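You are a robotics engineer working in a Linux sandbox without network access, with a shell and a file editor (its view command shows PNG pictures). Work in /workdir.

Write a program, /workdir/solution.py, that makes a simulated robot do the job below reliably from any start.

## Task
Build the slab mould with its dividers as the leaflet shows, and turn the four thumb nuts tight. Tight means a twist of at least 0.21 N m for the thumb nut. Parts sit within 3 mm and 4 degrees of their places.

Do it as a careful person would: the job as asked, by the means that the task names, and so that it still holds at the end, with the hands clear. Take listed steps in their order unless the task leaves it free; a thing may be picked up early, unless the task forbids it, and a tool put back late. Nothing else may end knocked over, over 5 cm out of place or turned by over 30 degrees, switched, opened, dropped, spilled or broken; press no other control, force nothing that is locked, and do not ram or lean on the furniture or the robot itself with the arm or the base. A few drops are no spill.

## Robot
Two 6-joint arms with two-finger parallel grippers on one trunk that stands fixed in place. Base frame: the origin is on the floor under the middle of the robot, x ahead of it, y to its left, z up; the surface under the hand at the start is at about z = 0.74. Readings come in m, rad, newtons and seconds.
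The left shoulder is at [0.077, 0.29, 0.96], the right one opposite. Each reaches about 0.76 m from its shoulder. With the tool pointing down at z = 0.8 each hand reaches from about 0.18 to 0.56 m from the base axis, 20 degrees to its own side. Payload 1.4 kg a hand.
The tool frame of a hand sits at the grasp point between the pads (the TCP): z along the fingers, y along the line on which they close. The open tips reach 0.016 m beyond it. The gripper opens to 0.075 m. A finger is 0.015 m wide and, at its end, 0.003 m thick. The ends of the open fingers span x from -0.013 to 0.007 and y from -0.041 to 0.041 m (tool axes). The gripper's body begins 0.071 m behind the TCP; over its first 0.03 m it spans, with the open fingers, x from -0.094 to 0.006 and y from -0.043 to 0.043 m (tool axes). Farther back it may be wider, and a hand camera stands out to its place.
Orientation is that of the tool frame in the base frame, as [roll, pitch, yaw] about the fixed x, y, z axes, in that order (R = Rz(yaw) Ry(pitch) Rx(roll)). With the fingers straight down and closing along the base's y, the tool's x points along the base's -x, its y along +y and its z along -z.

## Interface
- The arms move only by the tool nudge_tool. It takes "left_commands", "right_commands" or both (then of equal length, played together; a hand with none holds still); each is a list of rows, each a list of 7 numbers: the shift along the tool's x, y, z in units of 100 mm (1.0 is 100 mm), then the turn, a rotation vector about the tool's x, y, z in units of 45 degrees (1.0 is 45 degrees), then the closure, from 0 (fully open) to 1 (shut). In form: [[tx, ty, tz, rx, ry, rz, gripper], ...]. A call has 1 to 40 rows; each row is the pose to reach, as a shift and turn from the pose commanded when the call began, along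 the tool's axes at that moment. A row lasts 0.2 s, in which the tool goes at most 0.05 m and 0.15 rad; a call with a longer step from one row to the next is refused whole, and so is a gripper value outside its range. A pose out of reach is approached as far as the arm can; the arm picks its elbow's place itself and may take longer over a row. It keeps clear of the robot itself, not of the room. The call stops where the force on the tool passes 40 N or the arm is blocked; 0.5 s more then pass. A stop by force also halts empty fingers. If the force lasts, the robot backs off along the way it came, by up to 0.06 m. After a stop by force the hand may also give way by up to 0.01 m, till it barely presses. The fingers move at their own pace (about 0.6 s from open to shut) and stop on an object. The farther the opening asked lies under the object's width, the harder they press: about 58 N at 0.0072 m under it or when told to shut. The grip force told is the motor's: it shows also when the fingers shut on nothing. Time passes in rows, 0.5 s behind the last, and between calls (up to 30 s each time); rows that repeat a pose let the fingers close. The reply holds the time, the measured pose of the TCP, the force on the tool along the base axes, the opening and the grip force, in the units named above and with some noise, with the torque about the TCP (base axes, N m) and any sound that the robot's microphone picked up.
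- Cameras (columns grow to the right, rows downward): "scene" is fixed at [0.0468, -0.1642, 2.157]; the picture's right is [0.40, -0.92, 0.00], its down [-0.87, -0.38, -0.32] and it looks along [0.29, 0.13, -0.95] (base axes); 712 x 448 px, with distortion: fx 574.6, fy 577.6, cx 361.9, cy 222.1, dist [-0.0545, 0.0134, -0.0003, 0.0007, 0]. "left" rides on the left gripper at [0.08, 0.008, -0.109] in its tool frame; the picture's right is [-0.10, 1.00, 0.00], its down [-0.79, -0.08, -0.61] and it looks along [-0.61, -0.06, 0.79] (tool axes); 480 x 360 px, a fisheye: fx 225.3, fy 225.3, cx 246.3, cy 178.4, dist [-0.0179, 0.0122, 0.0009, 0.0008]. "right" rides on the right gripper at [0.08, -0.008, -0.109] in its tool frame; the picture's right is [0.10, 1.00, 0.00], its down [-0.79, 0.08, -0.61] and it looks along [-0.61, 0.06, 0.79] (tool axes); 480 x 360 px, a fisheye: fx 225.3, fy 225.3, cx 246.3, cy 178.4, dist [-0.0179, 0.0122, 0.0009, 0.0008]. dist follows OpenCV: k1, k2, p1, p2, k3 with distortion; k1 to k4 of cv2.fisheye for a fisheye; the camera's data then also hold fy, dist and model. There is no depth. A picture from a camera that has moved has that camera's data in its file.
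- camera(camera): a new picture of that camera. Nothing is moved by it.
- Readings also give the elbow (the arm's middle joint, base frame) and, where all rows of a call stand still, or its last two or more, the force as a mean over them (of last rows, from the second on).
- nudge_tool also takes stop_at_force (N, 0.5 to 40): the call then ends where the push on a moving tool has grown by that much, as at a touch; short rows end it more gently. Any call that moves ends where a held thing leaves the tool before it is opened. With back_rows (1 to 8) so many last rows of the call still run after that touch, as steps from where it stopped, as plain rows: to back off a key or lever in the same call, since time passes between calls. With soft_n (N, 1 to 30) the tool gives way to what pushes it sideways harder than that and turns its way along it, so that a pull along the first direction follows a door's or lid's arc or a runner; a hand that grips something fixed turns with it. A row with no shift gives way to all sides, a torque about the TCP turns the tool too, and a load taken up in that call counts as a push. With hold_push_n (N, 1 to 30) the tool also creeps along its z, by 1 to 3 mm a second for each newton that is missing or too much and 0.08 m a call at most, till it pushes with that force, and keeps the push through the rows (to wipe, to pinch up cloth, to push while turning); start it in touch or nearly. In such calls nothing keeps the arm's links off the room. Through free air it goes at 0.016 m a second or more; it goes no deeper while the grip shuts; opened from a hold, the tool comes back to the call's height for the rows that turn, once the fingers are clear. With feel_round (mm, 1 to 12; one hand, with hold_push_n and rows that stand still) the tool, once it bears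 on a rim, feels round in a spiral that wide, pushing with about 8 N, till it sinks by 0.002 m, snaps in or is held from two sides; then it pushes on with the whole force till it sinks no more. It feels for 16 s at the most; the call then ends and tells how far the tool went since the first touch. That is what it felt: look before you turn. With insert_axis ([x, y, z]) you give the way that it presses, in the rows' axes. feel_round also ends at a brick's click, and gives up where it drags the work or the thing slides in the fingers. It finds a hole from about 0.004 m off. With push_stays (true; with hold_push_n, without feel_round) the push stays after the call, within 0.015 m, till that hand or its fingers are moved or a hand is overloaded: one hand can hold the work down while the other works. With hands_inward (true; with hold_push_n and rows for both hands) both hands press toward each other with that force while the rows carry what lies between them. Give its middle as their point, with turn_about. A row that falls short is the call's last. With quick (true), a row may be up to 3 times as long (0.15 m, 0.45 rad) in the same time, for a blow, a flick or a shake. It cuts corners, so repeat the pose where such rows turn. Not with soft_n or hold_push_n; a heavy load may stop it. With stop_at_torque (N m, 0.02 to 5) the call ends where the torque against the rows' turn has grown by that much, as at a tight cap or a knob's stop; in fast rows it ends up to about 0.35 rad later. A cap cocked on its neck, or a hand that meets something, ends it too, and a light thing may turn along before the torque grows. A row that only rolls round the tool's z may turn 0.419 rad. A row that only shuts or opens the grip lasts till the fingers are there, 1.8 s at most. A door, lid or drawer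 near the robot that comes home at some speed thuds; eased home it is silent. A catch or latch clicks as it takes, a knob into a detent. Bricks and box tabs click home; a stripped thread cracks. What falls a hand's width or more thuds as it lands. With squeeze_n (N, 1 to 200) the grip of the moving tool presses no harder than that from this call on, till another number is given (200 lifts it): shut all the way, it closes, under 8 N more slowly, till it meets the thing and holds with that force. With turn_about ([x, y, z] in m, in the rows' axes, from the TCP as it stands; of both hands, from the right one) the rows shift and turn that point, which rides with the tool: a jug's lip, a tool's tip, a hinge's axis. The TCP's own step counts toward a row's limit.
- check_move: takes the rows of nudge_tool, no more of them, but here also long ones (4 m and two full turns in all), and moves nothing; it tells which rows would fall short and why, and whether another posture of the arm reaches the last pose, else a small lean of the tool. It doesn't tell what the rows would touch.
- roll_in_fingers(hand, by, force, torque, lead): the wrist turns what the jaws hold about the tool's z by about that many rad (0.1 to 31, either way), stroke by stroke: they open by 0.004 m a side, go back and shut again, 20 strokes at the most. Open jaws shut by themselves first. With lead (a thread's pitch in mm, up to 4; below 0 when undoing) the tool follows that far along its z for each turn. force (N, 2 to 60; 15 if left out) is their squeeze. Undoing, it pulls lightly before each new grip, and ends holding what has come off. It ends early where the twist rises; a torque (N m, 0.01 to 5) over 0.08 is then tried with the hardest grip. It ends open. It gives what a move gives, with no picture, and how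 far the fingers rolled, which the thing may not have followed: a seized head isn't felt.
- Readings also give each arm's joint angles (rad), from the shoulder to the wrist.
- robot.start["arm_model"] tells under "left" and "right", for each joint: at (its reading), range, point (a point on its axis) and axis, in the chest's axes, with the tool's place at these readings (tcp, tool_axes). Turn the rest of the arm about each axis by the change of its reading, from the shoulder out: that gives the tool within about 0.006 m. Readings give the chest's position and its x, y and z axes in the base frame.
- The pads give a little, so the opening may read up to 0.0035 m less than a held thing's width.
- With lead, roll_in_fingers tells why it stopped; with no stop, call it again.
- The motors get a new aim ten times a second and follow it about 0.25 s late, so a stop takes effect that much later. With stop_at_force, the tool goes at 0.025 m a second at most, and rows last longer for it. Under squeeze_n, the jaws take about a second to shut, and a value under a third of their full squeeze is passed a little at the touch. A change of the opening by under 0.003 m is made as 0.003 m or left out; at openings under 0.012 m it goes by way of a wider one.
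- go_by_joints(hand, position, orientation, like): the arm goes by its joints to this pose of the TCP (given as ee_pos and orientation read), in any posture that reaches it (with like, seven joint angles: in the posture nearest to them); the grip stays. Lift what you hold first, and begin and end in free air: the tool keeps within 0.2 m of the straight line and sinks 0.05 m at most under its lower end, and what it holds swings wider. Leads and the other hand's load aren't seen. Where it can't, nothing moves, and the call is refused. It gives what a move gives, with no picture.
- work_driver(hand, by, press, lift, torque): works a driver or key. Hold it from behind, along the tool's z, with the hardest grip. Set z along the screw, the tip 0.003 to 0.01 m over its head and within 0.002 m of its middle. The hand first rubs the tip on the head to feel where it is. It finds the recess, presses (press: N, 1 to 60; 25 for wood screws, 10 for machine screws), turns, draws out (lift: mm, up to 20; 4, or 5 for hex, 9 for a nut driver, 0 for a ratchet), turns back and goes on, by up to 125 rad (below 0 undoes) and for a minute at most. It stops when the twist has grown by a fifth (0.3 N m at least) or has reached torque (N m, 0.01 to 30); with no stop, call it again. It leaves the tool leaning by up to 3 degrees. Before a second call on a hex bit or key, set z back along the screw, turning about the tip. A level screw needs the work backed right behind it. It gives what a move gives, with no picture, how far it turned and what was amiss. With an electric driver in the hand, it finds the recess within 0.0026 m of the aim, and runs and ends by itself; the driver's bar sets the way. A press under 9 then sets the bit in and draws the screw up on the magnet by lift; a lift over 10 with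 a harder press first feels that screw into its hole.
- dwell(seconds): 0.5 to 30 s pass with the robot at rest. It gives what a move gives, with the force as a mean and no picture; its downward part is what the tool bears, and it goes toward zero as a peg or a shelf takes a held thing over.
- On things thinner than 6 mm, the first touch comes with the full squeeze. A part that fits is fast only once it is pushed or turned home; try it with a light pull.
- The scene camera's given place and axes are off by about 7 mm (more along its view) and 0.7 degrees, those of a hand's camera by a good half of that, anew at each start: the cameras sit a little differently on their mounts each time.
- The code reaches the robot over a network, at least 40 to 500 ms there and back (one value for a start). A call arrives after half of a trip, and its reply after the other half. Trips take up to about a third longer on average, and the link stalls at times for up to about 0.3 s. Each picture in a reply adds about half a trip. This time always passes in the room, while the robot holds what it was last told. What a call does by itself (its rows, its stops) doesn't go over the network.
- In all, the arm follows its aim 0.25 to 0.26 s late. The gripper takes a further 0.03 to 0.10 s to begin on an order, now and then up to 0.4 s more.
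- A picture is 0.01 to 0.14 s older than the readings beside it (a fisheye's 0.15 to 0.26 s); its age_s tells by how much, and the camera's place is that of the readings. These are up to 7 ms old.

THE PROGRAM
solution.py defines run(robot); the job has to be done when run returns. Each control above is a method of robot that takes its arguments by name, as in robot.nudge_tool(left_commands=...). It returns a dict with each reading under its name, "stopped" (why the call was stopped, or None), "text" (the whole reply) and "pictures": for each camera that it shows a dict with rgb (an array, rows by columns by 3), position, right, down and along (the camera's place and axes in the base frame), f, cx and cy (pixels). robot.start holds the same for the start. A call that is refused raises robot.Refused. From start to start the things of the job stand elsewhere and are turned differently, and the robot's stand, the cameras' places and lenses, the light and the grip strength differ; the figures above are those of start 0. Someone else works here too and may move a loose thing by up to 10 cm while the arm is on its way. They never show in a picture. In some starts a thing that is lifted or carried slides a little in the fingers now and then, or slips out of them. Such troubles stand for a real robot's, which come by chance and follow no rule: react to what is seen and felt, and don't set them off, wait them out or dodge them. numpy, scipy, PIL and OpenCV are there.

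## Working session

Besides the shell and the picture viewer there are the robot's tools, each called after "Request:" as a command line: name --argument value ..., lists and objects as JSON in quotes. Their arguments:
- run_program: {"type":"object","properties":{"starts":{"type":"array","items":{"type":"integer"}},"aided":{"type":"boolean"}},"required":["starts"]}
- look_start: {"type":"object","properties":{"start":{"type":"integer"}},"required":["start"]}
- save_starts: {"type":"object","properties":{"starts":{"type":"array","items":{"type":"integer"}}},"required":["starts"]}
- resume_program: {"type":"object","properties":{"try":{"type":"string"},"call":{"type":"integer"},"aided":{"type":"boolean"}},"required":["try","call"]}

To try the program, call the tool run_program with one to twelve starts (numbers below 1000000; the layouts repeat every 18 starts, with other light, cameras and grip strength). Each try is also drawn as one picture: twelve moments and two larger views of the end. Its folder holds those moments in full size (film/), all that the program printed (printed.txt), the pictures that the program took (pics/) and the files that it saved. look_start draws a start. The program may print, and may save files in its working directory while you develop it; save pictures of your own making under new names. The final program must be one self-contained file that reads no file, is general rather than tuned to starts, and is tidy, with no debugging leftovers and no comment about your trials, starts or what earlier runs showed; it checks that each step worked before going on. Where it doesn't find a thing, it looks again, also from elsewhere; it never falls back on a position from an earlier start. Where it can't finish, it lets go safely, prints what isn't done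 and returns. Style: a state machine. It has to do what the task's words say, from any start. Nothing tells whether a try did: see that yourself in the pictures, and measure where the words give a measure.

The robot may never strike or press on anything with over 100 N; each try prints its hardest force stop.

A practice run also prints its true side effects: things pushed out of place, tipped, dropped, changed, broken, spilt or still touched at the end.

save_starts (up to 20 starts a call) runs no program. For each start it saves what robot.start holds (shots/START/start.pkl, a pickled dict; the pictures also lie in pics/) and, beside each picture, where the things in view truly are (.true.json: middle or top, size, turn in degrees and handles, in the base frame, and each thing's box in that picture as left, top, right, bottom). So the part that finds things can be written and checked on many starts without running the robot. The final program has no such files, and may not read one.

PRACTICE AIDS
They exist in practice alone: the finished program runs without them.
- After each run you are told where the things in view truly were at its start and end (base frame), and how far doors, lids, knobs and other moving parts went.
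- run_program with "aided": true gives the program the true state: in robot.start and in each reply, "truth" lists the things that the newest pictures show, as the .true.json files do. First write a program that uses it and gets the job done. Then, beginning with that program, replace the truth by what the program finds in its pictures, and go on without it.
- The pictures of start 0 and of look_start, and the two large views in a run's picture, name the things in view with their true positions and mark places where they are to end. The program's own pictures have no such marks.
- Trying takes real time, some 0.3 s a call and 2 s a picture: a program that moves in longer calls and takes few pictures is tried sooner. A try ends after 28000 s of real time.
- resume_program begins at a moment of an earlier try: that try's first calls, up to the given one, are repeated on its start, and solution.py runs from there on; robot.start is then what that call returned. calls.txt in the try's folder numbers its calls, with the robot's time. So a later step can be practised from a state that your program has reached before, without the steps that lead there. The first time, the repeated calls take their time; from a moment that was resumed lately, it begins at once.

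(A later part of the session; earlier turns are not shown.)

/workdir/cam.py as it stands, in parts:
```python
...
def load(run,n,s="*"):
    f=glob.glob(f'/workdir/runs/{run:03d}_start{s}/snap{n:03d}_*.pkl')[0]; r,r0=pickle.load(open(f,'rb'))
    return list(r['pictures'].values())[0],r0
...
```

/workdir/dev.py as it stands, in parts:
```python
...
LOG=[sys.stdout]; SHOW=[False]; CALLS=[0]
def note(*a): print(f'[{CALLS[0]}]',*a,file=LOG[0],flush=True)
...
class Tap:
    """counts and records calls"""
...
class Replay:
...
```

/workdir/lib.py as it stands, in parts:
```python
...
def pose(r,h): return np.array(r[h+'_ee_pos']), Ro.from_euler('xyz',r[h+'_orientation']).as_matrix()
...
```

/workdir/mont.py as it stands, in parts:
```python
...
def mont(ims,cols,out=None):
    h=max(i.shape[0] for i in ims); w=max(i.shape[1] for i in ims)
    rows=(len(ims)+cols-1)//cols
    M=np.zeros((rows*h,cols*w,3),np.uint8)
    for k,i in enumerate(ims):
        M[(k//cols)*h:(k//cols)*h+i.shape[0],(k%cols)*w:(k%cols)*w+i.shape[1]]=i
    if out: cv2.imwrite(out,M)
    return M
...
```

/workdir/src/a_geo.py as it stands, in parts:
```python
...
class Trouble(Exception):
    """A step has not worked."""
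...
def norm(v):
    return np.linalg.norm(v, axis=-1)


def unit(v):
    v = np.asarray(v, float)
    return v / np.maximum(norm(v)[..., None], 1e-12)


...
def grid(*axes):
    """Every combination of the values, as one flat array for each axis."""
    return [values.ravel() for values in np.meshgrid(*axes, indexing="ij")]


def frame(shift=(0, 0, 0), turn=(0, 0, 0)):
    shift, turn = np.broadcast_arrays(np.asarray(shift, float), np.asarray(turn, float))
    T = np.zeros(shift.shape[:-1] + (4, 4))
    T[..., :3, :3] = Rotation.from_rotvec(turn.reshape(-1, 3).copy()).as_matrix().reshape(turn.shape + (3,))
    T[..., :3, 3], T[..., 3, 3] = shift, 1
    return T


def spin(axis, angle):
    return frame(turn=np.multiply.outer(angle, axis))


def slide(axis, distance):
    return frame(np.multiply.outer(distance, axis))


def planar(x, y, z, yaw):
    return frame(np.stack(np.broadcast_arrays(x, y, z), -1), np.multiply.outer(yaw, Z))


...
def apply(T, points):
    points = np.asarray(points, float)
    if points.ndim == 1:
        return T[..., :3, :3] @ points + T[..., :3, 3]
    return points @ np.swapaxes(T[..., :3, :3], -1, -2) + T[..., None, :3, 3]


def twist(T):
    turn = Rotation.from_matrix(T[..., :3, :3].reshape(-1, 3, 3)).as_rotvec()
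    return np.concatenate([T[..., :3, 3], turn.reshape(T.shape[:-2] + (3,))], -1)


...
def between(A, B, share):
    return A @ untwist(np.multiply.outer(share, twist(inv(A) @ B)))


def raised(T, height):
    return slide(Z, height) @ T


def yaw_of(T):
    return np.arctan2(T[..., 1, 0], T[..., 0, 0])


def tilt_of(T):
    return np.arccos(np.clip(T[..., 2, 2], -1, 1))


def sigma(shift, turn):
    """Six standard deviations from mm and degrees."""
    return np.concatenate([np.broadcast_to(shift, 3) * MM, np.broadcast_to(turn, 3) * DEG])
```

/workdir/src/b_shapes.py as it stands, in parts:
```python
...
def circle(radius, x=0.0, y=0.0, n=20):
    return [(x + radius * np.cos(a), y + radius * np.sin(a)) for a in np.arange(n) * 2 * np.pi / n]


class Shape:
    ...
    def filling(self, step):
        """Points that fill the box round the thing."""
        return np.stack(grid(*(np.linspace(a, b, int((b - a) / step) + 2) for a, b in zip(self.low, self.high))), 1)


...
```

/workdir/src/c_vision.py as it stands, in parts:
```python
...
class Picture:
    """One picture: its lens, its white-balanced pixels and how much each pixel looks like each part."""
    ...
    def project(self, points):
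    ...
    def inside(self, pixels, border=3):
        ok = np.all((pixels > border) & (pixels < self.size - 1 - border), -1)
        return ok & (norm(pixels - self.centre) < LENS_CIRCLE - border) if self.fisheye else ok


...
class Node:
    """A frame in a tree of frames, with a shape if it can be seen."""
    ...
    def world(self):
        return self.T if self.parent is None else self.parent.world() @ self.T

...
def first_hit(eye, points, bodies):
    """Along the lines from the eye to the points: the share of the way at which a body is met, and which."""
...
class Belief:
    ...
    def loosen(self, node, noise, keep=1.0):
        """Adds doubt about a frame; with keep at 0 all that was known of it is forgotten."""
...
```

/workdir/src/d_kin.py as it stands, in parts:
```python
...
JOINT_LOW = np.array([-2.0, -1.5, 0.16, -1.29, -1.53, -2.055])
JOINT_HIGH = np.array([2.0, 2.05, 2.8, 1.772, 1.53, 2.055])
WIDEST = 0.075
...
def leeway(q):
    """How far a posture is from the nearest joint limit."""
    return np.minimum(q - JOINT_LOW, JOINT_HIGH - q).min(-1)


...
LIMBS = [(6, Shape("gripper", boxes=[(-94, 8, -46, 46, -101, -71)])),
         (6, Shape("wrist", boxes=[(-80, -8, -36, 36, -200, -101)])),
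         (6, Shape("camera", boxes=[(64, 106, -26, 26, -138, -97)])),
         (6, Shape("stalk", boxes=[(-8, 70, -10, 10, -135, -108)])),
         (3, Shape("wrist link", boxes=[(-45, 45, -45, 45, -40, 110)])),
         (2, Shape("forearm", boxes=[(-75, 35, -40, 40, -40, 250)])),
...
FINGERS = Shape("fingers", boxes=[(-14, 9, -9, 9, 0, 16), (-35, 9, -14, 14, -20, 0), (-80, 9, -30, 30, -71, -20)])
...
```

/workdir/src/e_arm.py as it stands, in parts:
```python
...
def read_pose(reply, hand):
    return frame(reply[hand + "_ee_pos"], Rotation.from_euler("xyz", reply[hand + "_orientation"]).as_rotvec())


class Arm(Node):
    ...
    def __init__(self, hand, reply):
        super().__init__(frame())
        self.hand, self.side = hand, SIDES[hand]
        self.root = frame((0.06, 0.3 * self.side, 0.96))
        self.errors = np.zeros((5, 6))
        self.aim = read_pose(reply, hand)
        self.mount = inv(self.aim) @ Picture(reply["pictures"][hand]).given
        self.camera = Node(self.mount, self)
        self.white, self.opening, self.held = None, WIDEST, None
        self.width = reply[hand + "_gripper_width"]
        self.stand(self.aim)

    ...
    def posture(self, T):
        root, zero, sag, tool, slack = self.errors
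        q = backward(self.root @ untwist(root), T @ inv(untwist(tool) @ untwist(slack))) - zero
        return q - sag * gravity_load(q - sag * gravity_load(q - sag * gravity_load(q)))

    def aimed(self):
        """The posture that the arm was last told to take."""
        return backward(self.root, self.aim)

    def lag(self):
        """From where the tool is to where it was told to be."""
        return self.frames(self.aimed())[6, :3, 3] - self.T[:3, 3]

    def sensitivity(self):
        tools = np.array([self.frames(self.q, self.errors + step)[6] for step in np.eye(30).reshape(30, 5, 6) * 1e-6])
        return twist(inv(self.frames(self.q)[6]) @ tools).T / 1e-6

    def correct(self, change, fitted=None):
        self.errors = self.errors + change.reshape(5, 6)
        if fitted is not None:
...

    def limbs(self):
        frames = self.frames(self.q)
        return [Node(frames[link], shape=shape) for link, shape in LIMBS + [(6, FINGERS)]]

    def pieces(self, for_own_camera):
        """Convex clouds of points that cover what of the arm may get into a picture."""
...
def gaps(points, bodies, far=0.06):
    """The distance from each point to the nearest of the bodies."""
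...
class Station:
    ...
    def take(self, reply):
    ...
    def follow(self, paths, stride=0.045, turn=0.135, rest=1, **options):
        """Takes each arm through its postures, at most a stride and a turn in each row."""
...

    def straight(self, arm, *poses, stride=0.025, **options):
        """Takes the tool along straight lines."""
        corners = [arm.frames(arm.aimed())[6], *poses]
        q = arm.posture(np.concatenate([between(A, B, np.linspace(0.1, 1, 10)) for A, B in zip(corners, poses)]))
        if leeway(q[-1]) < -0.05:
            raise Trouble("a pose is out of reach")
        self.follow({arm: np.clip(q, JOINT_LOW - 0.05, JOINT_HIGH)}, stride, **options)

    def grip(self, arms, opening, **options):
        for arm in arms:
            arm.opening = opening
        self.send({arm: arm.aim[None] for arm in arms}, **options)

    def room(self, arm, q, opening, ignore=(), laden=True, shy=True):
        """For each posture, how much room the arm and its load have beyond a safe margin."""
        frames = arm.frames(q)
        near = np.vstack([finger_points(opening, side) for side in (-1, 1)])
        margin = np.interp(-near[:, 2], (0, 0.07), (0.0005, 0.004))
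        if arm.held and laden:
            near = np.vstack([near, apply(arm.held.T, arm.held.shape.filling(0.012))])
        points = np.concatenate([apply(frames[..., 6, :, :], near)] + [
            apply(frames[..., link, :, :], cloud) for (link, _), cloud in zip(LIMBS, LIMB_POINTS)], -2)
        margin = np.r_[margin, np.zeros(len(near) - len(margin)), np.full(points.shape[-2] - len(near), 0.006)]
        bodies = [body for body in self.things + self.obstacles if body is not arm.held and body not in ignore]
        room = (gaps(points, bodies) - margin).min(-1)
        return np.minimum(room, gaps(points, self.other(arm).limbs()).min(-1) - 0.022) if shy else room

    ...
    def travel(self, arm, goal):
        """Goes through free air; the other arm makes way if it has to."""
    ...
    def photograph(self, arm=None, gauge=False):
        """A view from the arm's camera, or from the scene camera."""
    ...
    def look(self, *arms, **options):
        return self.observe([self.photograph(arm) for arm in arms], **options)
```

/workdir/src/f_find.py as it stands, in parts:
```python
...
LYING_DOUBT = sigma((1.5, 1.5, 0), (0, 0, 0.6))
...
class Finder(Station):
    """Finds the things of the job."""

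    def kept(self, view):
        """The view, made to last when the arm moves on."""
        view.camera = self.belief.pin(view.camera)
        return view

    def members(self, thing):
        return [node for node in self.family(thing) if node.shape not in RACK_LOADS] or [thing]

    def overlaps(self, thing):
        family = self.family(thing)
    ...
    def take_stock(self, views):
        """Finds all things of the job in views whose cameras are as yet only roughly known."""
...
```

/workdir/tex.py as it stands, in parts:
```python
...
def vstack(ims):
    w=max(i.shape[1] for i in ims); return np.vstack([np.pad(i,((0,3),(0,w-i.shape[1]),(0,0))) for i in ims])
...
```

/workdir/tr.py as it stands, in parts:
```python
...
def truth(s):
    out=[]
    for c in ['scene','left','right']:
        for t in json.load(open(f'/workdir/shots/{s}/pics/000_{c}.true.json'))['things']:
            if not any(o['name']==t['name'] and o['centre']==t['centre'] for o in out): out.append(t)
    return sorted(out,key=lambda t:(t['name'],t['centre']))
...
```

View /workdir/start0/pics/000_scene.png

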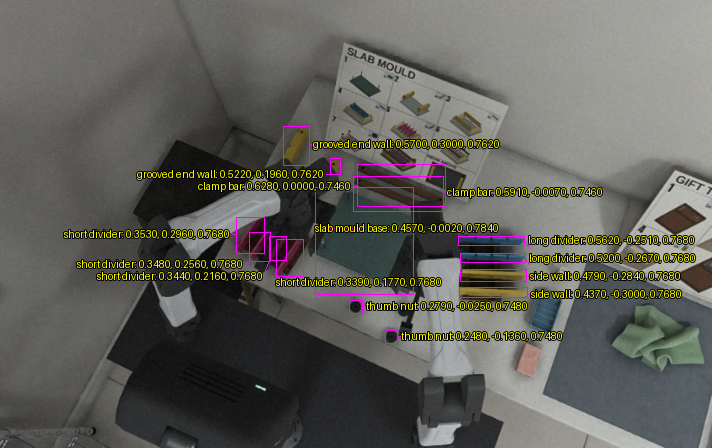

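```bash
cd /workdir; cat tr.py mont.py t11.py; ls v | head -80; ls runs; ls shots/0 shots/0/pics; python3 -c "
import json;print(json.dumps(json.load(open('shots/0/pics/000_scene.true.json')))[:3500])"
```

```text
import json,numpy as np
def truth(s):
    out=[]
    for c in ['scene','left','right']:
        for t in json.load(open(f'/workdir/shots/{s}/pics/000_{c}.true.json'))['things']:
            if not any(o['name']==t['name'] and o['centre']==t['centre'] for o in out): out.append(t)
    return sorted(out,key=lambda t:(t['name'],t['centre']))
if __name__=='__main__':
  for s in range(18):
    T=truth(s)
    print('---',s)
    for n in sorted(set(t['name'] for t in T)):
        print('  ',n[:12].ljust(12),' '.join(f"({t['centre'][0]:.3f},{t['centre'][1]:.3f},{t['yaw']:.0f})" for t in T if t['name']==n), set((tuple(t['size']),tuple(t['foot_top_z'])) for t in T if t['name']==n) if s<3 else '')
import sys,cv2,numpy as np
def mont(ims,cols,out=None):
    h=max(i.shape[0] for i in ims); w=max(i.shape[1] for i in ims)
    rows=(len(ims)+cols-1)//cols
    M=np.zeros((rows*h,cols*w,3),np.uint8)
    for k,i in enumerate(ims):
        M[(k//cols)*h:(k//cols)*h+i.shape[0],(k%cols)*w:(k%cols)*w+i.shape[1]]=i
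    if out: cv2.imwrite(out,M)
    return M
if __name__=='__main__':
    out,cols,scale=sys.argv[1],int(sys.argv[2]),float(sys.argv[3])
    ims=[]
    for f in sys.argv[4:]:
        i=cv2.imread(f); i=cv2.resize(i,None,fx=scale,fy=scale,interpolation=cv2.INTER_CUBIC if scale>1 else cv2.INTER_AREA)
        cv2.putText(i,f[-28:],(3,12),0,0.4,(0,255,255),1); ims.append(i)
    mont(ims,cols,out)
from dev import *
from tr import truth
def errs(s,things):
    T=truth(s); P=[];Q=[]
    for th in things:
        if th.shape in RACK_LOADS or th.shape.name=='rack': continue
        W=th.world(); t=min(T,key=lambda t:norm(W[:2,3]-t['centre'][:2]))
        if norm(W[:2,3]-t['centre'][:2])<0.035: P.append(W[:2,3]); Q.append(t['centre'][:2])
    P,Q=np.array(P),np.array(Q); p,q=(P-P.mean(0))@[1,1j],(Q-Q.mean(0))@[1,1j]; k=(q@p.conj())/(p@p.conj()); e=p*k/abs(k)-q
    return f'n {len(P)} scale {1/abs(k):.4f} rms {np.sqrt(np.mean(abs(e)**2))*1e3:.1f} max {abs(e).max()*1e3:.1f} shift {((P-Q).mean(0)*1e3).round()} turn {np.angle(k)/DEG:.1f}'
if __name__=='__main__':
 for s in (1,4,6,15):
    things,views=pickle.load(open(f'v/sv{s}.pkl','rb')); print(s,errs(s,things))
    W=[t for t in things if t.world()[0,3]>0.1 and t.shape.name not in('rack','thumb nut')]; A=[t for t in things if t.world()[0,3]>0.1]
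    roots=[t for t in A if t.parent is None and t.shape.name!='thumb nut']
    free=[v.camera for v in views]+roots; cov=np.diag(np.concatenate([sigma(15,2)]*len(views)+[sigma((10,10,.01),(.01,.01,2))]*len(roots))**2)
    for it in range(2):
        fit=Fit([(v,w) for v in views for w in W],A,free,cov,reaches=(4,3,2.5))
        for n,T in zip(fit.free,fit.after): n.T=T
        print('  ',errs(s,W),round(fit.support(*W),2))
a.png
a13.png
a3.png
b.png
log1.txt
log11.txt
log15.txt
log4.txt
log6.txt
log8.txt
s1.png
s11.png
s15.png
s4.png
s6.png
s8.png
sv1.pkl
sv11.pkl
sv15.pkl
sv4.pkl
sv6.pkl
sv8.pkl
002_start1
003_start0
004_start0
005_start13
005_start3
006_start13
007_start3
008_start13
009_start13
010_start1
010_start11
010_start15
010_start4
010_start6
010_start8
shots/0:
pics
start.pkl

shots/0/pics:
000_left.json
000_left.png
000_left.true.json
000_right.json
000_right.png
000_right.true.json
000_scene.json
000_scene.png
000_scene.true.json
{"time_s": 0.0, "things": [{"name": "slab mould base", "centre": [0.457, -0.002, 0.784], "size": [0.262, 0.19, 0.089], "yaw": -90.0, "tilt": 0, "foot_top_z": [0.74, 0.829], "box": [315, 187, 413, 294]}, {"name": "grooved end wall", "centre": [0.522, 0.196, 0.762], "size": [0.176, 0.023, 0.045], "yaw": 170.0, "tilt": 0, "foot_top_z": [0.74, 0.785], "box": [330, 158, 340, 174]}, {"name": "side wall", "centre": [0.437, -0.3, 0.768], "size": [0.205, 0.008, 0.045], "yaw": -69.0, "tilt": 0, "foot_top_z": [0.746, 0.791], "box": [459, 287, 527, 297]}, {"name": "long divider", "centre": [0.52, -0.267, 0.768], "size": [0.205, 0.004, 0.045], "yaw": -69.0, "tilt": 0, "foot_top_z": [0.746, 0.791], "box": [460, 253, 525, 262]}, {"name": "clamp bar", "centre": [0.591, -0.007, 0.746], "size": [0.248, 0.018, 0.012], "yaw": -89.0, "tilt": 0, "foot_top_z":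 [0.74, 0.752], "box": [353, 176, 443, 211]}, {"name": "grooved end wall", "centre": [0.57, 0.3, 0.762], "size": [0.176, 0.023, 0.045], "yaw": -179.0, "tilt": 0, "foot_top_z": [0.74, 0.785], "box": [283, 126, 309, 165]}, {"name": "side wall", "centre": [0.479, -0.284, 0.768], "size": [0.205, 0.008, 0.045], "yaw": -69.0, "tilt": 0, "foot_top_z": [0.746, 0.791], "box": [460, 269, 526, 281]}, {"name": "long divider", "centre": [0.562, -0.251, 0.768], "size": [0.205, 0.004, 0.045], "yaw": -69.0, "tilt": 0, "foot_top_z": [0.746, 0.791], "box": [458, 236, 524, 245]}, {"name": "clamp bar", "centre": [0.628, 0.0, 0.746], "size": [0.248, 0.018, 0.012], "yaw": -90.0, "tilt": 0, "foot_top_z": [0.74, 0.752], "box": [357, 164, 445, 206]}, {"name": "short divider", "centre": [0.353, 0.296, 0.768], "size": [0.139, 0.004, 0.045], "yaw": -7.0, "tilt": 0, "foot_top_z": [0.746, 0.791], "box": [236, 217, 264, 253]}, {"name": "short divider", "centre": [0.348, 0.256, 0.768], "size": [0.139, 0.004, 0.045], "yaw": -7.0, "tilt": 0, "foot_top_z": [0.746, 0.791], "box": [249, 232, 270, 261]}, {"name": "short divider", "centre": [0.344, 0.216, 0.768], "size": [0.139, 0.004, 0.045], "yaw": -7.0, "tilt": 0, "foot_top_z": [0.746, 0.791], "box": [269, 236, 286, 260]}, {"name": "short divider", "centre": [0.339, 0.177, 0.768], "size": [0.139, 0.004, 0.045], "yaw": -7.0, "tilt": 0, "foot_top_z": [0.746, 0.791], "box": [276, 239, 303, 276]}, {"name": "thumb nut", "centre": [0.279, -0.025, 0.748], "size": [0.028, 0.028, 0.016], "yaw": -43.0, "tilt": 0, "foot_top_z": [0.74, 0.756], "box": [349, 300, 362, 313]}, {"name": "thumb nut", "centre": [0.304, -0.233, 0.748], "size": [0.028, 0.028, 0.016], "yaw": -83.0, "tilt": 0, "foot_top_z": [0.74, 0.756]}, {"name": "thumb nut", "centre": [0.248, -0.136, 0.748],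 "size": [0.028, 0.028, 0.016], "yaw": -173.0, "tilt": 0, "foot_top_z": [0.74, 0.756], "box": [385, 330, 397, 343]}]}
```

```bash
cd /workdir; cat > lay.py <<'E'
from dev import *
from tr import truth
COL={'green':(60,140,40),'yellow':(0,200,230),'blue':(220,120,0),'pink':(160,100,255),'brown':(30,70,130),'black':(0,0,0),'':(200,200,200)}
def px(p,S=480): return np.stack([(0.55-p[...,1])*S,(0.88-p[...,0])*S],-1)
def canvas(S=480):
    im=np.full((int(0.86*S),int(1.1*S),3),255,'u1')
    for s in (1,-1):
        c=tuple(px(np.array([0.06,0.3*s]),S).astype(int).tolist())
        for r in (0.49,0.6): cv2.circle(im,c,int(r*S),(200,200,200),1,cv2.LINE_AA)
        cv2.circle(im,c,3,(0,0,0),-1)
    for x in np.arange(0.2,0.85,0.1): cv2.putText(im,f'{x:.1f}',tuple(px(np.array([x,0.55]),S).astype(int).tolist()),0,0.3,(120,120,120))
    return im
def paint(im,things,S=480):
    for t in things:
        for b in t.shape.boxes:
            c=np.array([[b[i,0],b[j,1],0] for i,j in ((0,0),(1,0),(1,1),(0,1))])
            cv2.fillConvexPoly(im,np.round(px(apply(t.world(),c),S)*8).astype(np.int32),(0,0,0) if t.shape is BASE and b[1,2]>0.05 else (190,200,215) if t.shape.name=='rack' else COL[t.shape.colour],cv2.LINE_AA,3)
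    return im
NAMES={'slab mould base':BASE,'grooved end wall':END_WALL,'side wall':SIDE_WALL,'long divider':LONG_DIVIDER,'short divider':SHORT_DIVIDER,'clamp bar':BAR,'thumb nut':NUT}
def true_things(s): return [Node(planar(t['centre'][0],t['centre'][1],t['foot_top_z'][0],t['yaw']*DEG),None,NAMES[t['name']]) for t in truth(s)]
if __name__=='__main__':
    ims=[]
    for s in range(18):
        im=paint(canvas(),true_things(s)); cv2.putText(im,str(s),(250,390),0,0.8,(0,0,200),2); ims.append(im)
    mont(ims[:9],3,'v/a.png'); mont(ims[9:],3,'v/b.png')
E
python3 lay.py
```

```text
(no output)
```

View /workdir/v/a.png

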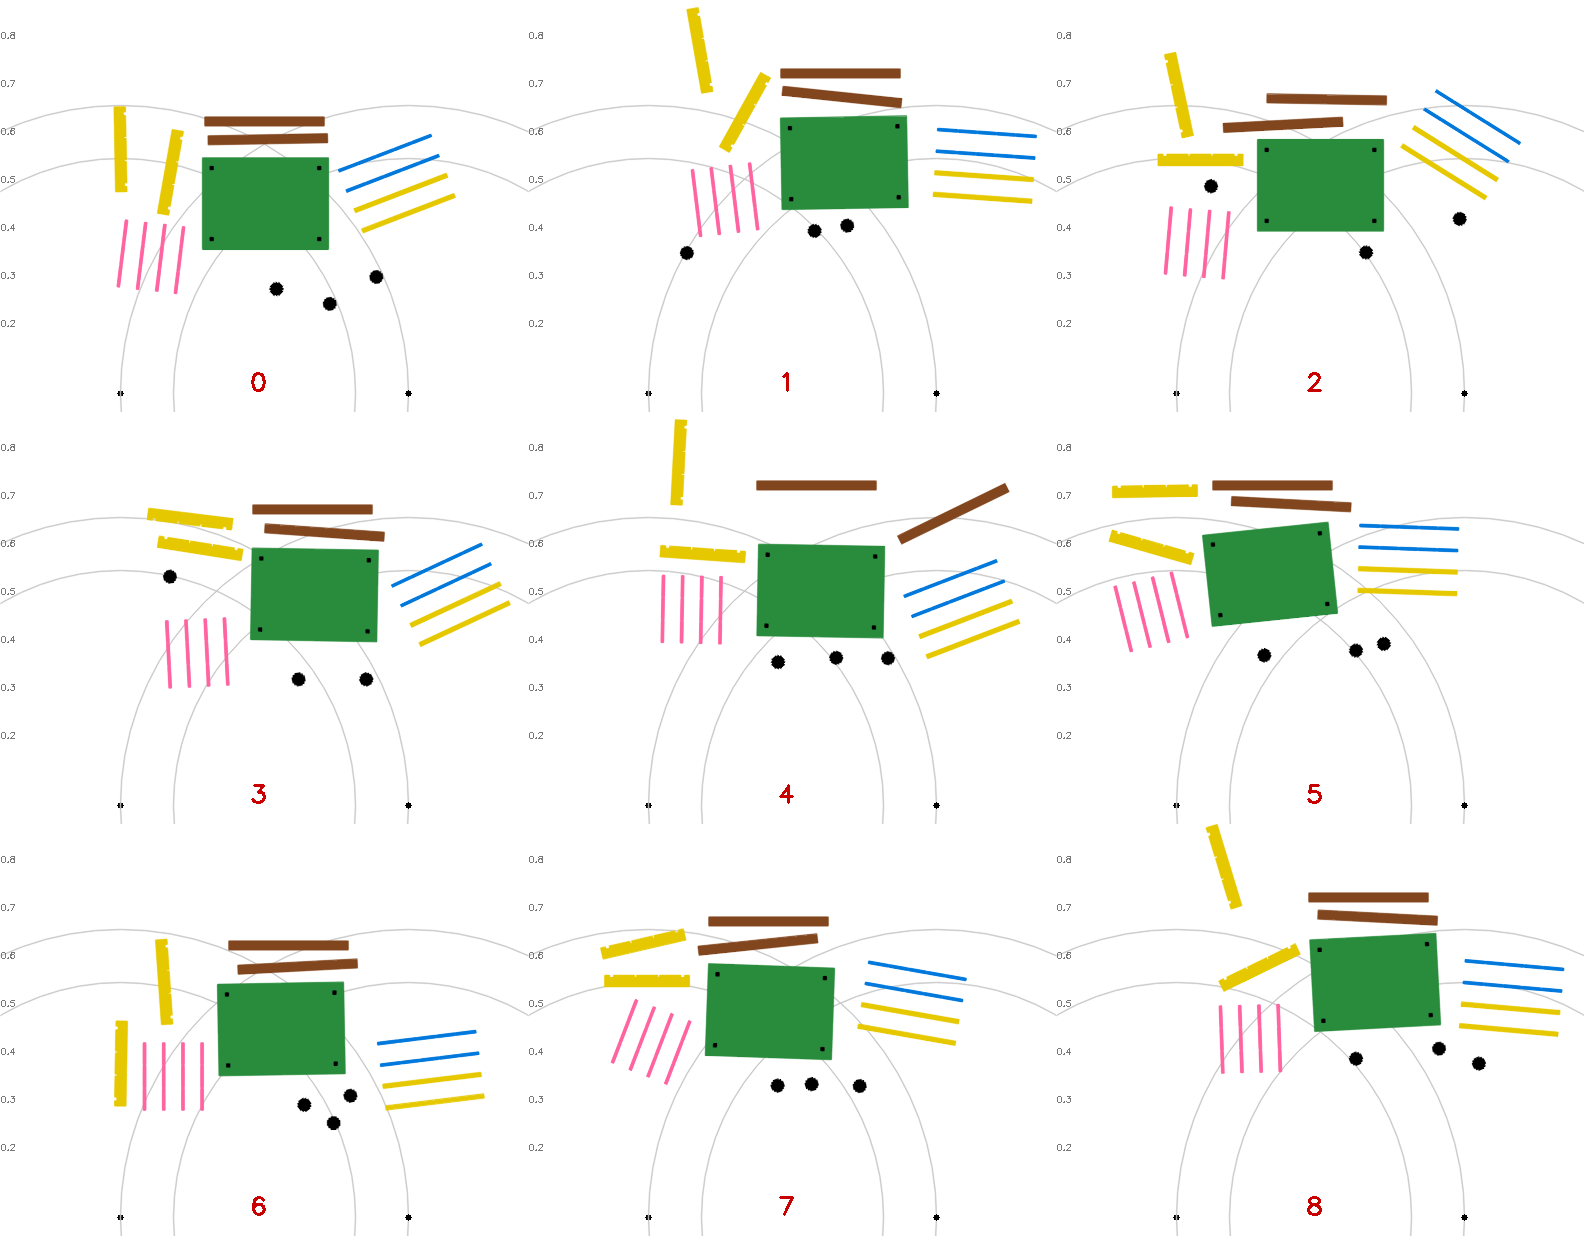

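View /workdir/v/b.png

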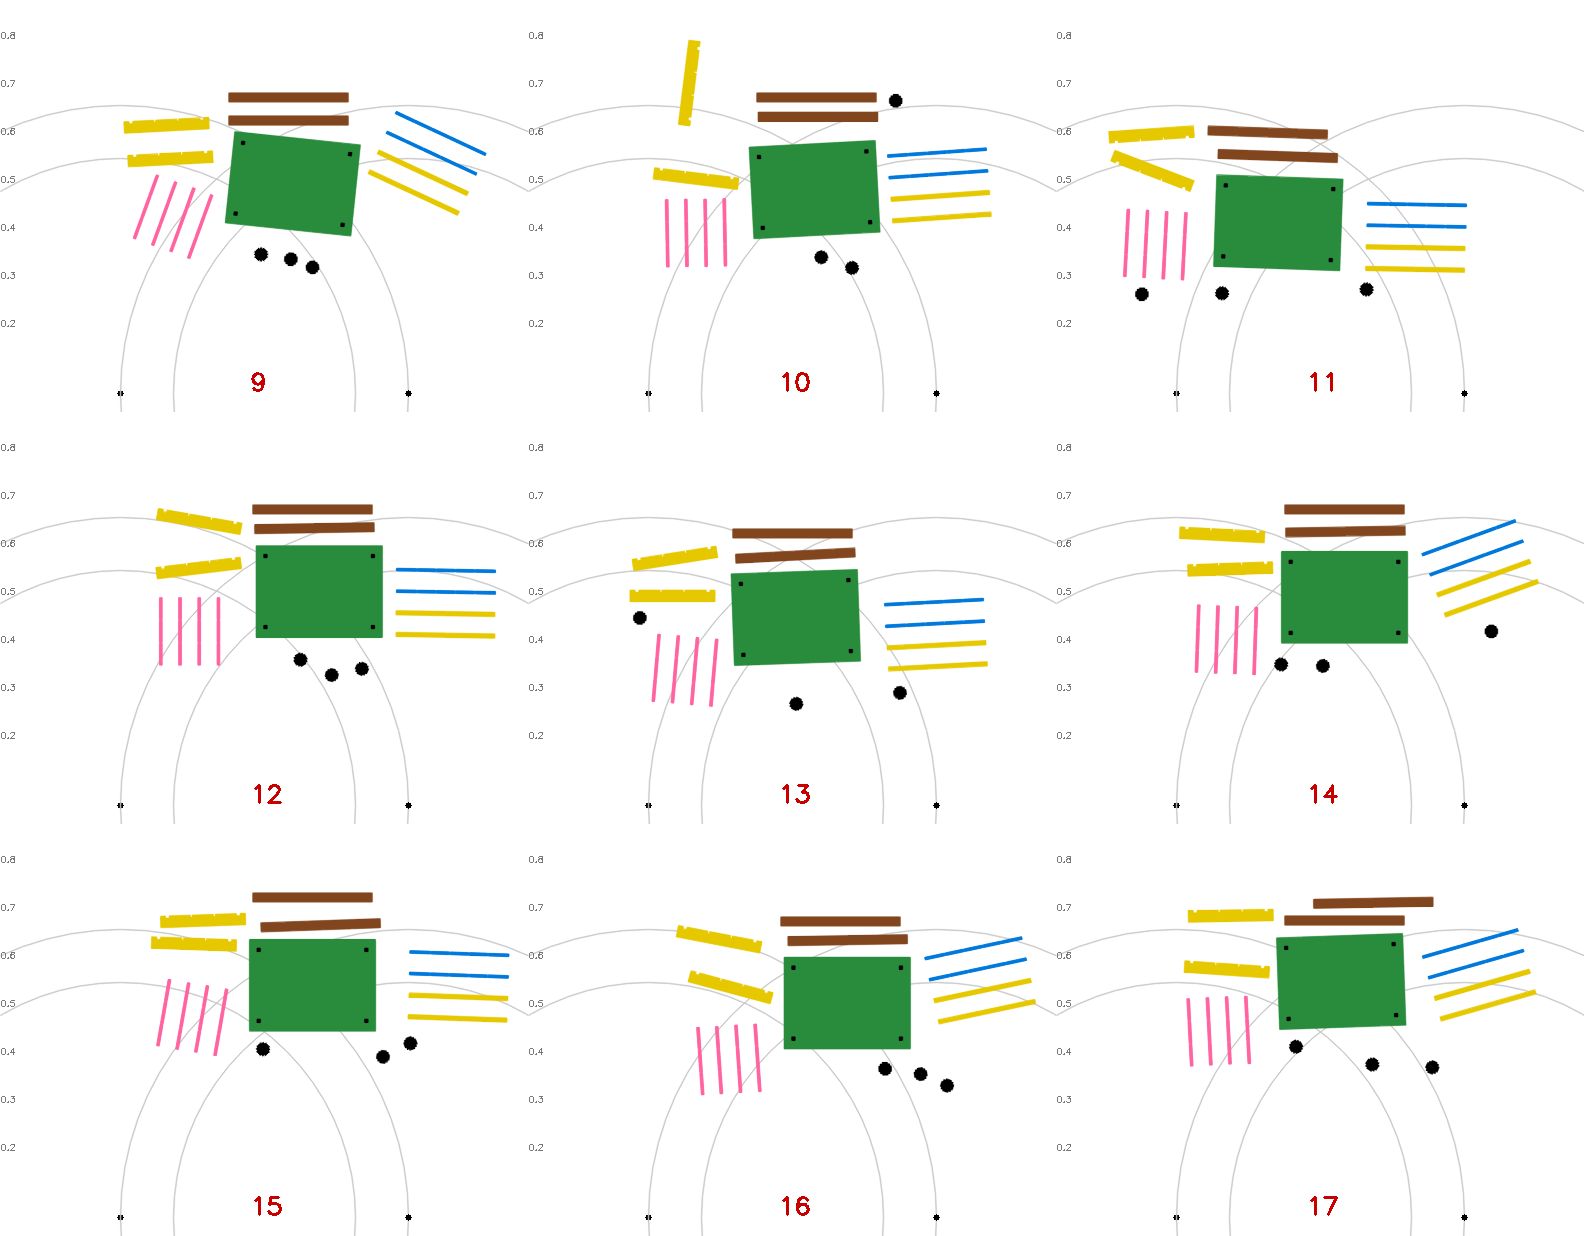

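```bash
cd /workdir; python3 - <<'E'
import re
p='src/d_kin.py'; s=open(p).read()
s=s.replace('''    """How far a posture is from the nearest joint limit."""
    return np.minimum(q - JOINT_LOW, JOINT_HIGH - q).min(-1)''','''    """How far a posture is from the nearest joint limit; a centimetre of spare reach counts as 0.1 rad."""
    spare = np.minimum(q - JOINT_LOW, JOINT_HIGH - q)
    spare[..., 2] = np.minimum(0.645 * (q[..., 2] * np.abs(q[..., 2]) - JOINT_LOW[2] ** 2), JOINT_HIGH[2] - q[..., 2])
    return spare.min(-1)''')
open(p,'w').write(s)
p='src/e_arm.py'; s=open(p).read()
a=s.index('    def straight('); b=s.index('    def grip(')
s=s[:a]+'''    def line(self, arm, *poses):
        """Aims that take the tool along straight lines, with allowance for how far it trails them."""
        corners = [arm.T, *poses]
        q = arm.posture(np.concatenate([between(A, B, np.linspace(0.1, 1, 10)) for A, B in zip(corners, poses)]))
        if leeway(q[-1]) < -0.05:
            raise Trouble("a pose is out of reach")
        return np.clip(q + arm.aimed() - arm.q, JOINT_LOW, JOINT_HIGH)

    def straight(self, arm, *poses, stride=0.025, **options):
        self.follow({arm: self.line(arm, *poses)}, stride, **options)

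    def settle(self, arm, T, tolerance=0.7 * MM, tries=3):
        """Moves on until the tool and its load are this near the pose."""
        points = apply(arm.held.T, arm.held.shape.filling(1)) if arm.held else 0.03 * np.eye(3)
        for _ in range(tries):
            miss = apply(arm.T, points) - apply(T, points)
            note("    miss", (miss.mean(0) / MM).round(1), (np.abs(miss).max(0) / MM).round(1), ((arm.aimed() - arm.q) * 1e3).round())  #dbg
            if norm(miss * [1, 1, 0.5]).max() < tolerance:
                return
            self.straight(arm, T, rest=0)

'''+s[b:]
s=s.replace('''    def lag(self):
        """From where the tool is to where it was told to be."""
        return self.frames(self.aimed())[6, :3, 3] - self.T[:3, 3]
''','''    def lag(self):
        """From where the tool is to where it was told to be."""
        return self.frames(self.aimed())[6, :3, 3] - self.T[:3, 3]

    def standing(self, q):
        """The arm's limbs and load as they would be at a posture."""
        frames = self.frames(q)
        load = [Node(frames[6] @ self.held.T, shape=self.held.shape)] if self.held else []
        return [Node(frames[link], shape=shape) for link, shape in LIMBS + [(6, FINGERS)]] + load
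''')
s=s.replace('''    def limbs(self):
        frames = self.frames(self.q)
        return [Node(frames[link], shape=shape) for link, shape in LIMBS + [(6, FINGERS)]]

''','')
s=s.replace('''        return np.minimum(room, gaps(points, self.other(arm).limbs()).min(-1) - 0.022) if shy else room''','''        other = self.other(arm)
        return np.minimum(room, gaps(points, other.standing(other.q)).min(-1) - 0.022) if shy else room''')
s=s.replace('''        self.white, self.opening, self.held = None, WIDEST, None''','''        self.lens = Picture(reply["pictures"][hand])
        self.white, self.opening, self.held = None, WIDEST, None''')
open(p,'w').write(s)
E
cat > src/g_plan.py <<'E'
# ---------------------------------------------------------------- choosing grasps and viewpoints

LIFT = 0.05
SPARE_OPENING = 0.022


def thickness(shape):
    return 0.028 if shape is NUT else shape.high[1] - shape.low[1]


def turns(shape):
    """The turns about the upright that leave a part the same."""
    return spin(Z, np.arange(0, 360, {NUT: 20, END_WALL: 360}.get(shape, 180)) * DEG)


def grasps(shape):
    """Tool poses in the part's frame, and how awkward each is."""
    span = 0 if shape is NUT else shape.high[0] - 0.014
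    yaw, along, tilt = grid(np.arange(0, 360, 20 if shape is NUT else 180) * DEG,
                            np.unique(np.linspace(-span, span, 21)), np.arange(-25, 56, 5) * DEG)
    tips = {NUT: 4 * MM, BAR: 2.5 * MM}.get(shape, 22 * MM)
    height = tips + 0.016 * np.cos(tilt) + 0.0055 * np.abs(np.sin(tilt))
    poses = planar(0, 0, height, yaw) @ slide(X, along - 0.006 * np.sin(tilt)) @ spin(Y, -tilt) @ DOWN
    return poses, (along / 0.04) ** 2 + ((tilt - 5 * DEG) / (30 * DEG)) ** 2


class Planner(Finder):
    """Chooses how to hold things and from where to look at them."""

    def ease(self, arm, poses, lift=LIFT):
        """The leeway at tool poses and above them."""
        return np.minimum(leeway(arm.posture(poses)), leeway(arm.posture(raised(poses, lift))))

    def fits(self, arm, pose, opening, thing, lift=LIFT):
        """Whether the hand can come down to the pose without touching anything but the thing."""
        q = arm.posture(raised(pose, np.linspace(0, lift, 3)))
        return self.room(arm, q, opening, ignore=[thing], laden=False, shy=False).min() > 0

    def choose_grasp(self, thing, places, lift=LIFT):
        """The handiest (arm, grasp, place) that takes the thing to one of the places, or None."""
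        poses, awkward = grasps(thing.shape)
        opening, options = thickness(thing.shape) + SPARE_OPENING, []
        for arm in self.arms:
            start = self.ease(arm, thing.world() @ poses)
            some = np.flatnonzero(start > 0.03)
            if len(some):
                ease = np.minimum(start[some], self.ease(arm, places[:, None] @ poses[some], lift))
                options += [(awkward[some[g]] + 0.15 / min(ease[p, g], 0.5), arm, some[g], p) for p, g in np.argwhere(ease > 0.03)]
        free = {}
        for cost, arm, g, p in sorted(options, key=lambda option: option[0])[:400]:
            if (arm, g) not in free:
                free[arm, g] = self.fits(arm, thing.world() @ poses[g], opening, thing)
            if free[arm, g] and self.fits(arm, places[p] @ poses[g], opening - 0.01, thing, lift):
                note("grasp", thing.shape.name, arm.hand, round(cost, 2), (poses[g, :3, 3] / MM).round(), "tilt", round(180 - tilt_of(poses[g]) / DEG))  #dbg
                return arm, poses[g], places[p]
        return None

    def viewpoint(self, arm, points, busy=(), facing=None, nearest=0.15):
        """A posture from which the camera sees the points, clear of the other arm at its busy postures."""
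        other, random = self.other(arm), np.random.default_rng(self.views_chosen)
        self.views_chosen += 1
        round_about, steep, far, right, up, roll = random.uniform(
            (-np.pi, 0.25, nearest, -0.5, 0.1, -np.pi), (np.pi, 1.15, nearest + 0.2, 0.5, 0.55, np.pi), (8000, 6)).T
        cameras = (frame(points.mean(0)) @ spin(Z, round_about) @ spin(Y, steep) @ slide(Z, far) @ DOWN
                   @ spin(Z, roll) @ spin(Y, right) @ spin(X, -up))
        q = np.vstack([arm.aimed(), arm.posture(cameras @ inv(arm.camera.T))])
        q = q[(leeway(q) > 0.1) | (np.arange(len(q)) == 0)]
        cameras = arm.frames(q)[:, 6] @ arm.camera.T
        pixels = arm.lens.project(apply(inv(cameras), points))
        across, down = np.moveaxis(pixels - arm.lens.centre, -1, 0)
        sight = points - cameras[:, None, :3, 3]
        worth = arm.lens.inside(pixels, 22) * (np.abs(across) > 45 + 1.2 * down) / np.maximum(norm(sight), nearest)
        if facing is not None:
            worth = worth * (0.4 + np.minimum(np.abs(unit(sight) @ facing), 0.6))
        worth = worth * (0.8 + 0.2 * np.exp(-3 * norm(q - arm.aimed())))[:, None] * np.exp(-0.08 * norm(q - arm.aimed()))[:, None]
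        limbs = [limb for posture in (busy if len(busy) else [other.q]) for limb in other.standing(posture)]
        bodies = [thing for thing in self.things if thing is not other.held] + limbs
        best = (0, None)
        for i in np.argsort(-worth.sum(1))[:500]:
            if worth[i].sum() <= best[0]:
                break
            cloud = np.vstack([apply(limb.T, limb.shape.filling(0.04)) for limb in arm.standing(q[i])])
            if gaps(cloud, limbs).min() > 0.035:
                score = worth[i] @ (first_hit(cameras[i, :3, 3], points, bodies)[0] > 0.96)
                if score > best[0] and self.room(arm, q[i], arm.opening, shy=False) > 0.012:
                    best = (score, q[i])
        if best[1] is None:
            raise Trouble("there is no place to look from")
        note("viewpoint", arm.hand, round(best[0] / len(points), 2), best[1].round(2))  #dbg
        return best[1]
E
cat > src/h_hand.py <<'E'
# ---------------------------------------------------------------- handling parts

SURVEY = [(0.36, 0.10, 0.99, -10, 20, WIDEST), (0.48, 0.27, 0.97, 0, 30, 0.04), (0.32, 0.33, 0.99, 0, 0, 0.0)]
IN_HAND = sigma((2, 0.2, 2), (0.3, 1.5, 0.3))
CREEP = sigma((1, 0.03, 1), (0.05, 0.7, 0.05))


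def between_pads(T):
    """A part's pose in the tool's frame once the pads have squared it up."""
    T = frame(turn=np.cross(T[:3, 1] * np.sign(T[1, 1]), Y)) @ T
    T = frame(turn=np.cross(T[:3, 1] * np.sign(T[1, 1]), Y)) @ T
    return slide(Y, -T[1, 3]) @ T


class Handler(Planner):
    """Takes things, watches them in the hand and lets them go."""

    def survey(self):
        views = []
        for arm in self.arms:
            for x, y, z, yaw, pitch, arm.opening in SURVEY:
                self.travel(arm, arm.posture(planar(x, y * arm.side, z, yaw * arm.side * DEG) @ spin(Y, -pitch * DEG) @ DOWN))
                views.append(self.kept(self.photograph(arm, gauge=arm.opening > 0)))
        return views + [self.kept(self.photograph())]

    def pick(self, arm, thing, grasp):
        arm.opening = thickness(thing.shape) + SPARE_OPENING
        self.travel(arm, arm.posture(raised(thing.world() @ grasp, LIFT)))
        for height in (0.028, 0):
            self.belief.loosen(thing, LYING_DOUBT * (thing.parent is None))
            if thing not in self.look(arm)[0]:
                raise Trouble(f"the {thing.shape.name} is not where it was")
            self.straight(arm, raised(thing.world() @ grasp, height))
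        self.settle(arm, thing.world() @ grasp, 1.2 * MM)
        T = inv(arm.T) @ thing.world()
        self.grip([arm], 0)
        note("gripped", round(arm.width / MM, 1), self.reply[arm.hand + "_gripper_force"])  #dbg
        if not -4 * MM < arm.width - thickness(thing.shape) < 2 * MM:
            raise Trouble(f"the {thing.shape.name} is not between the fingers")
        if thing.shape is NUT:
            T = T @ spin(Z, yaw_of(grasp))
        thing.parent, thing.T, arm.held = arm, between_pads(T), thing
        self.belief.loosen(thing, IN_HAND, keep=0)
        self.straight(arm, raised(arm.T, LIFT))

    def watch(self, arm):
        """Both cameras look at the held part and its place."""
        self.belief.loosen(arm.held, CREEP)
        before = arm.held.T
        seen, missing = self.look(*self.arms)
        note("  in hand", (twist(inv(before) @ arm.held.T) / sigma(1, 1)).round(1), [t.shape.name for t in missing])  #dbg
        if arm.held not in seen:
            raise Trouble(f"the {arm.held.shape.name} is not seen in the hand")

    def bring(self, arm, pose, tolerance=0.7 * MM, tries=3):
        """Brings the held part to a pose."""
        self.settle(arm, pose @ inv(arm.held.T), tolerance, tries)
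E
python3 - <<'E'
p='/workdir/src/f_find.py'; s=open(p).read()
s=s.replace('''    """Finds the things of the job."""
''','''    """Finds the things of the job."""

    views_chosen = 0
''')
open(p,'w').write(s)
p='/workdir/dev.py'; s=open(p).read()
s+='''
def save_state(job,tag=''):
    r,job.robot=job.robot,None; rep=job.reply; job.reply={k:v for k,v in dict(rep).items() if k!='pictures'}
    os.makedirs('state',exist_ok=True)
    with open(f'state/{CALLS[0]:04d}.pkl','wb') as f: _P(f).dump(job)
    job.robot=r; job.reply=rep; note('== state saved',tag,'t',rep.get('t'))
_SH={k:v for k,v in list(globals().items()) if isinstance(v,Shape)}
class _P(pickle.Pickler):
    def persistent_id(s,o):
        if isinstance(o,Shape):
            for k,v in _SH.items():
                if v is o: return k
class _U(pickle.Unpickler):
    def persistent_load(s,k): return _SH[k]
def load_state(run,call,robot=None):
    job=_U(open(f'/workdir/runs/{run}/state/{call:04d}.pkl','rb')).load(); CALLS[0]=call
    job.robot=robot
    return job
'''
open(p,'w').write(s)
E
cat > solution.py <<'E'
import sys; sys.path.insert(0,'/workdir')
from dev import *
def run(robot):
    LOG[0]=open('log.txt','w'); SHOW[0]=True
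    st=Handler(Tap(robot)); st.take_stock(st.survey()); save_state(st)
    nuts=[t for t in st.things if t.shape is NUT]
    seat=min(SEATS[NUT],key=lambda S:norm((st.base.world()@S)[:2,3]-[0.06,0.3]))
    for nut in nuts:
        c=st.choose_grasp(nut,raised(st.base.world()@seat@turns(NUT),0.02),0.03)
        if c and c[0].hand=='left': break
    arm,grasp,place=c; other=st.other(arm); rel=inv(st.base.world())@place
    st.pick(arm,nut,grasp); save_state(st)
    hover=raised(place,0.015); q=arm.posture(hover@inv(nut.T)); st.travel(arm,q)
    pts=apply(hover,np.array([[0,0,-0.02],[0,0,-0.06],[0.014,0,0.008],[-0.014,0,0.008]]))
    st.travel(other,st.viewpoint(other,pts,[q],facing=hover[:3,1]))
    for h in (0.008,0.003):
        st.watch(arm); st.bring(arm,raised(st.base.world()@rel,h))
    st.watch(arm); save_state(st); print(CALLS[0])
E
export OMP_NUM_THREADS=1 OPENBLAS_NUM_THREADS=1; cat > t12.py <<'E'
from dev import *
LOG[0]=open('/dev/null','w')
st=Handler(Replay('010_start11')); views=[]
for arm in st.arms:
    for i in range(3):
        st.take(st.robot.nudge_tool()); views.append(st.kept(st.photograph(arm,gauge=i<2)))
views.append(st.kept(st.photograph())); st.take_stock(views); LOG[0]=sys.stdout
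for a in st.arms: a.aim=read_pose(st.reply,a.hand); a.opening=0
nuts=[t for t in st.things if t.shape is NUT]
seat=min(SEATS[NUT],key=lambda S:norm((st.base.world()@S)[:2,3]-[0.06,0.3]))
for nut in nuts:
    t=time.time(); c=st.choose_grasp(nut,raised(st.base.world()@seat@turns(NUT),0.02),0.03); print(nut.world()[:3,3],time.time()-t)
    if c and c[0].hand=='left': k=c
arm,grasp,place=k; hover=raised(place,0.015); q=arm.posture(hover@grasp); print(q)
pts=apply(hover,np.array([[0,0,-0.02],[0,0,-0.06],[0.014,0,0.008],[-0.014,0,0.008]]))
t=time.time(); v=st.viewpoint(st.other(arm),pts,[q],facing=hover[:3,1]); print(time.time()-t, (st.other(arm).frames(v)[6]@st.other(arm).camera.T).round(2),pts)
E
python3 t12.py
```

```text
[13] grasp thumb nut left 0.36 [ 0. -0. 20.] tilt 5
[0.26740504 0.37358687 0.73999803] 0.10806417465209961
[13] grasp thumb nut left 0.3 [ 0.  1. 20.] tilt 5
[0.26899572 0.20535607 0.73999303] 0.017146825790405273
[ 0.26866404 -0.02070281  0.73999111] 0.1569232940673828
[ 0.27780541 -0.09593271  0.73998912] 0.1313178539276123
[-0.34294872  0.2841259   1.72162917  1.03540445  0.04870199 -0.13570746]Traceback (most recent call last):
  File "/workdir/t12.py", line 16, in <module>
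    t=time.time(); v=st.viewpoint(st.other(arm),pts,[q],facing=hover[:3,1]); print(time.time()-t, (st.other(arm).frames(v)[6]@st.other(arm).camera.T).round(2),pts)
                     ~~~~~~~~~~~~^^^^^^^^^^^^^^^^^^^^^^^^^^^^^^^^^^^^^^^^^^
  File "/workdir/src/g_plan.py", line 88, in viewpoint
    raise Trouble("there is no place to look from")
dev.Trouble: there is no place to look from
```

```bash
cd /workdir; export OMP_NUM_THREADS=1 OPENBLAS_NUM_THREADS=1; cat >> t12.py <<'E'
E
sed -i 's/nearest + 0.2, 0.5/nearest + 0.3, 0.5/; s/(-np.pi, 0.25, nearest/(-np.pi, 0.2, nearest/' src/g_plan.py
python3 - <<'E'
exec(open('t12.py').read().split('nuts=')[0])
nuts=[t for t in st.things if t.shape is NUT]; nut=nuts[2]; arm=st.arms[0]
poses,aw=grasps(NUT); e=st.ease(arm,nut.world()@poses); print((e>0.03).sum())
g=np.argmin(aw+(e<0.2)*9); q=arm.posture(nut.world()@poses[g]); print(q)
fr=arm.frames(q)
for (link,sh),cl in zip(LIMBS,LIMB_POINTS):
    print(sh.name,[(b.shape.name,round(gaps(apply(fr[link],cl),[b]).min(),3)) for b in st.things+st.obstacles if gaps(apply(fr[link],cl),[b]).min()<0.02])
print(st.room(arm,q,0.05,ignore=[nut],shy=False))
print([(t.shape.name,t.world()[:3,3].round(3)) for t in st.things])
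E
```

```text
190
[-0.95725706  0.7300542   1.4995749   0.84347189  0.10013626 -0.95231782]
gripper [('base', np.float64(0.01))]
wrist []
camera [('furniture', np.float64(-0.022))]
stalk [('furniture', np.float64(0.012))]
wrist link []
forearm [('furniture', np.float64(-0.009))]
upper arm [('furniture', np.float64(-0.007))]
-0.028185237132249095
[('base', array([0.417, 0.089, 0.74 ])), ('rack', array([ 0.388, -0.199,  0.74 ])), ('side wall', array([ 0.32 , -0.197,  0.746])), ('side wall', array([ 0.366, -0.198,  0.746])), ('long divider', array([ 0.41 , -0.199,  0.746])), ('long divider', array([ 0.455, -0.2  ,  0.746])), ('rack', array([0.371, 0.345, 0.74 ])), ('short divider', array([0.367, 0.285, 0.746])), ('short divider', array([0.369, 0.326, 0.746])), ('short divider', array([0.372, 0.366, 0.746])), ('short divider', array([0.374, 0.405, 0.746])), ('end wall', array([0.524, 0.352, 0.74 ])), ('end wall', array([0.6  , 0.354, 0.74 ])), ('clamp bar', array([0.604, 0.111, 0.74 ])), ('clamp bar', array([0.555, 0.09 , 0.74 ])), ('thumb nut', array([0.267, 0.374, 0.74 ])), ('thumb nut', array([0.269, 0.205, 0.74 ])), ('thumb nut', array([ 0.269, -0.021,  0.74 ])), ('thumb nut', array([ 0.278, -0.096,  0.74 ]))]
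```

```bash
cd /workdir; ls runs/010_start11 runs/010_start11/film; python3 mont.py v/a.png 2 1 runs/010_start11/film/$(ls runs/010_start11/film | head -1) runs/010_start11/film/$(ls runs/010_start11/film | tail -1)
```

```text
runs/010_start11:
calls.txt
film
film.png
pics
printed.txt
replies.pkl
solution.py

runs/010_start11/film:
00_0s.png
01_0s.png
02_5s.png
03_5s.png
04_12s.png
05_12s.png
06_18s.png
07_18s.png
08_19s.png
09_19s.png
10_19s.png
11_19s.png
```

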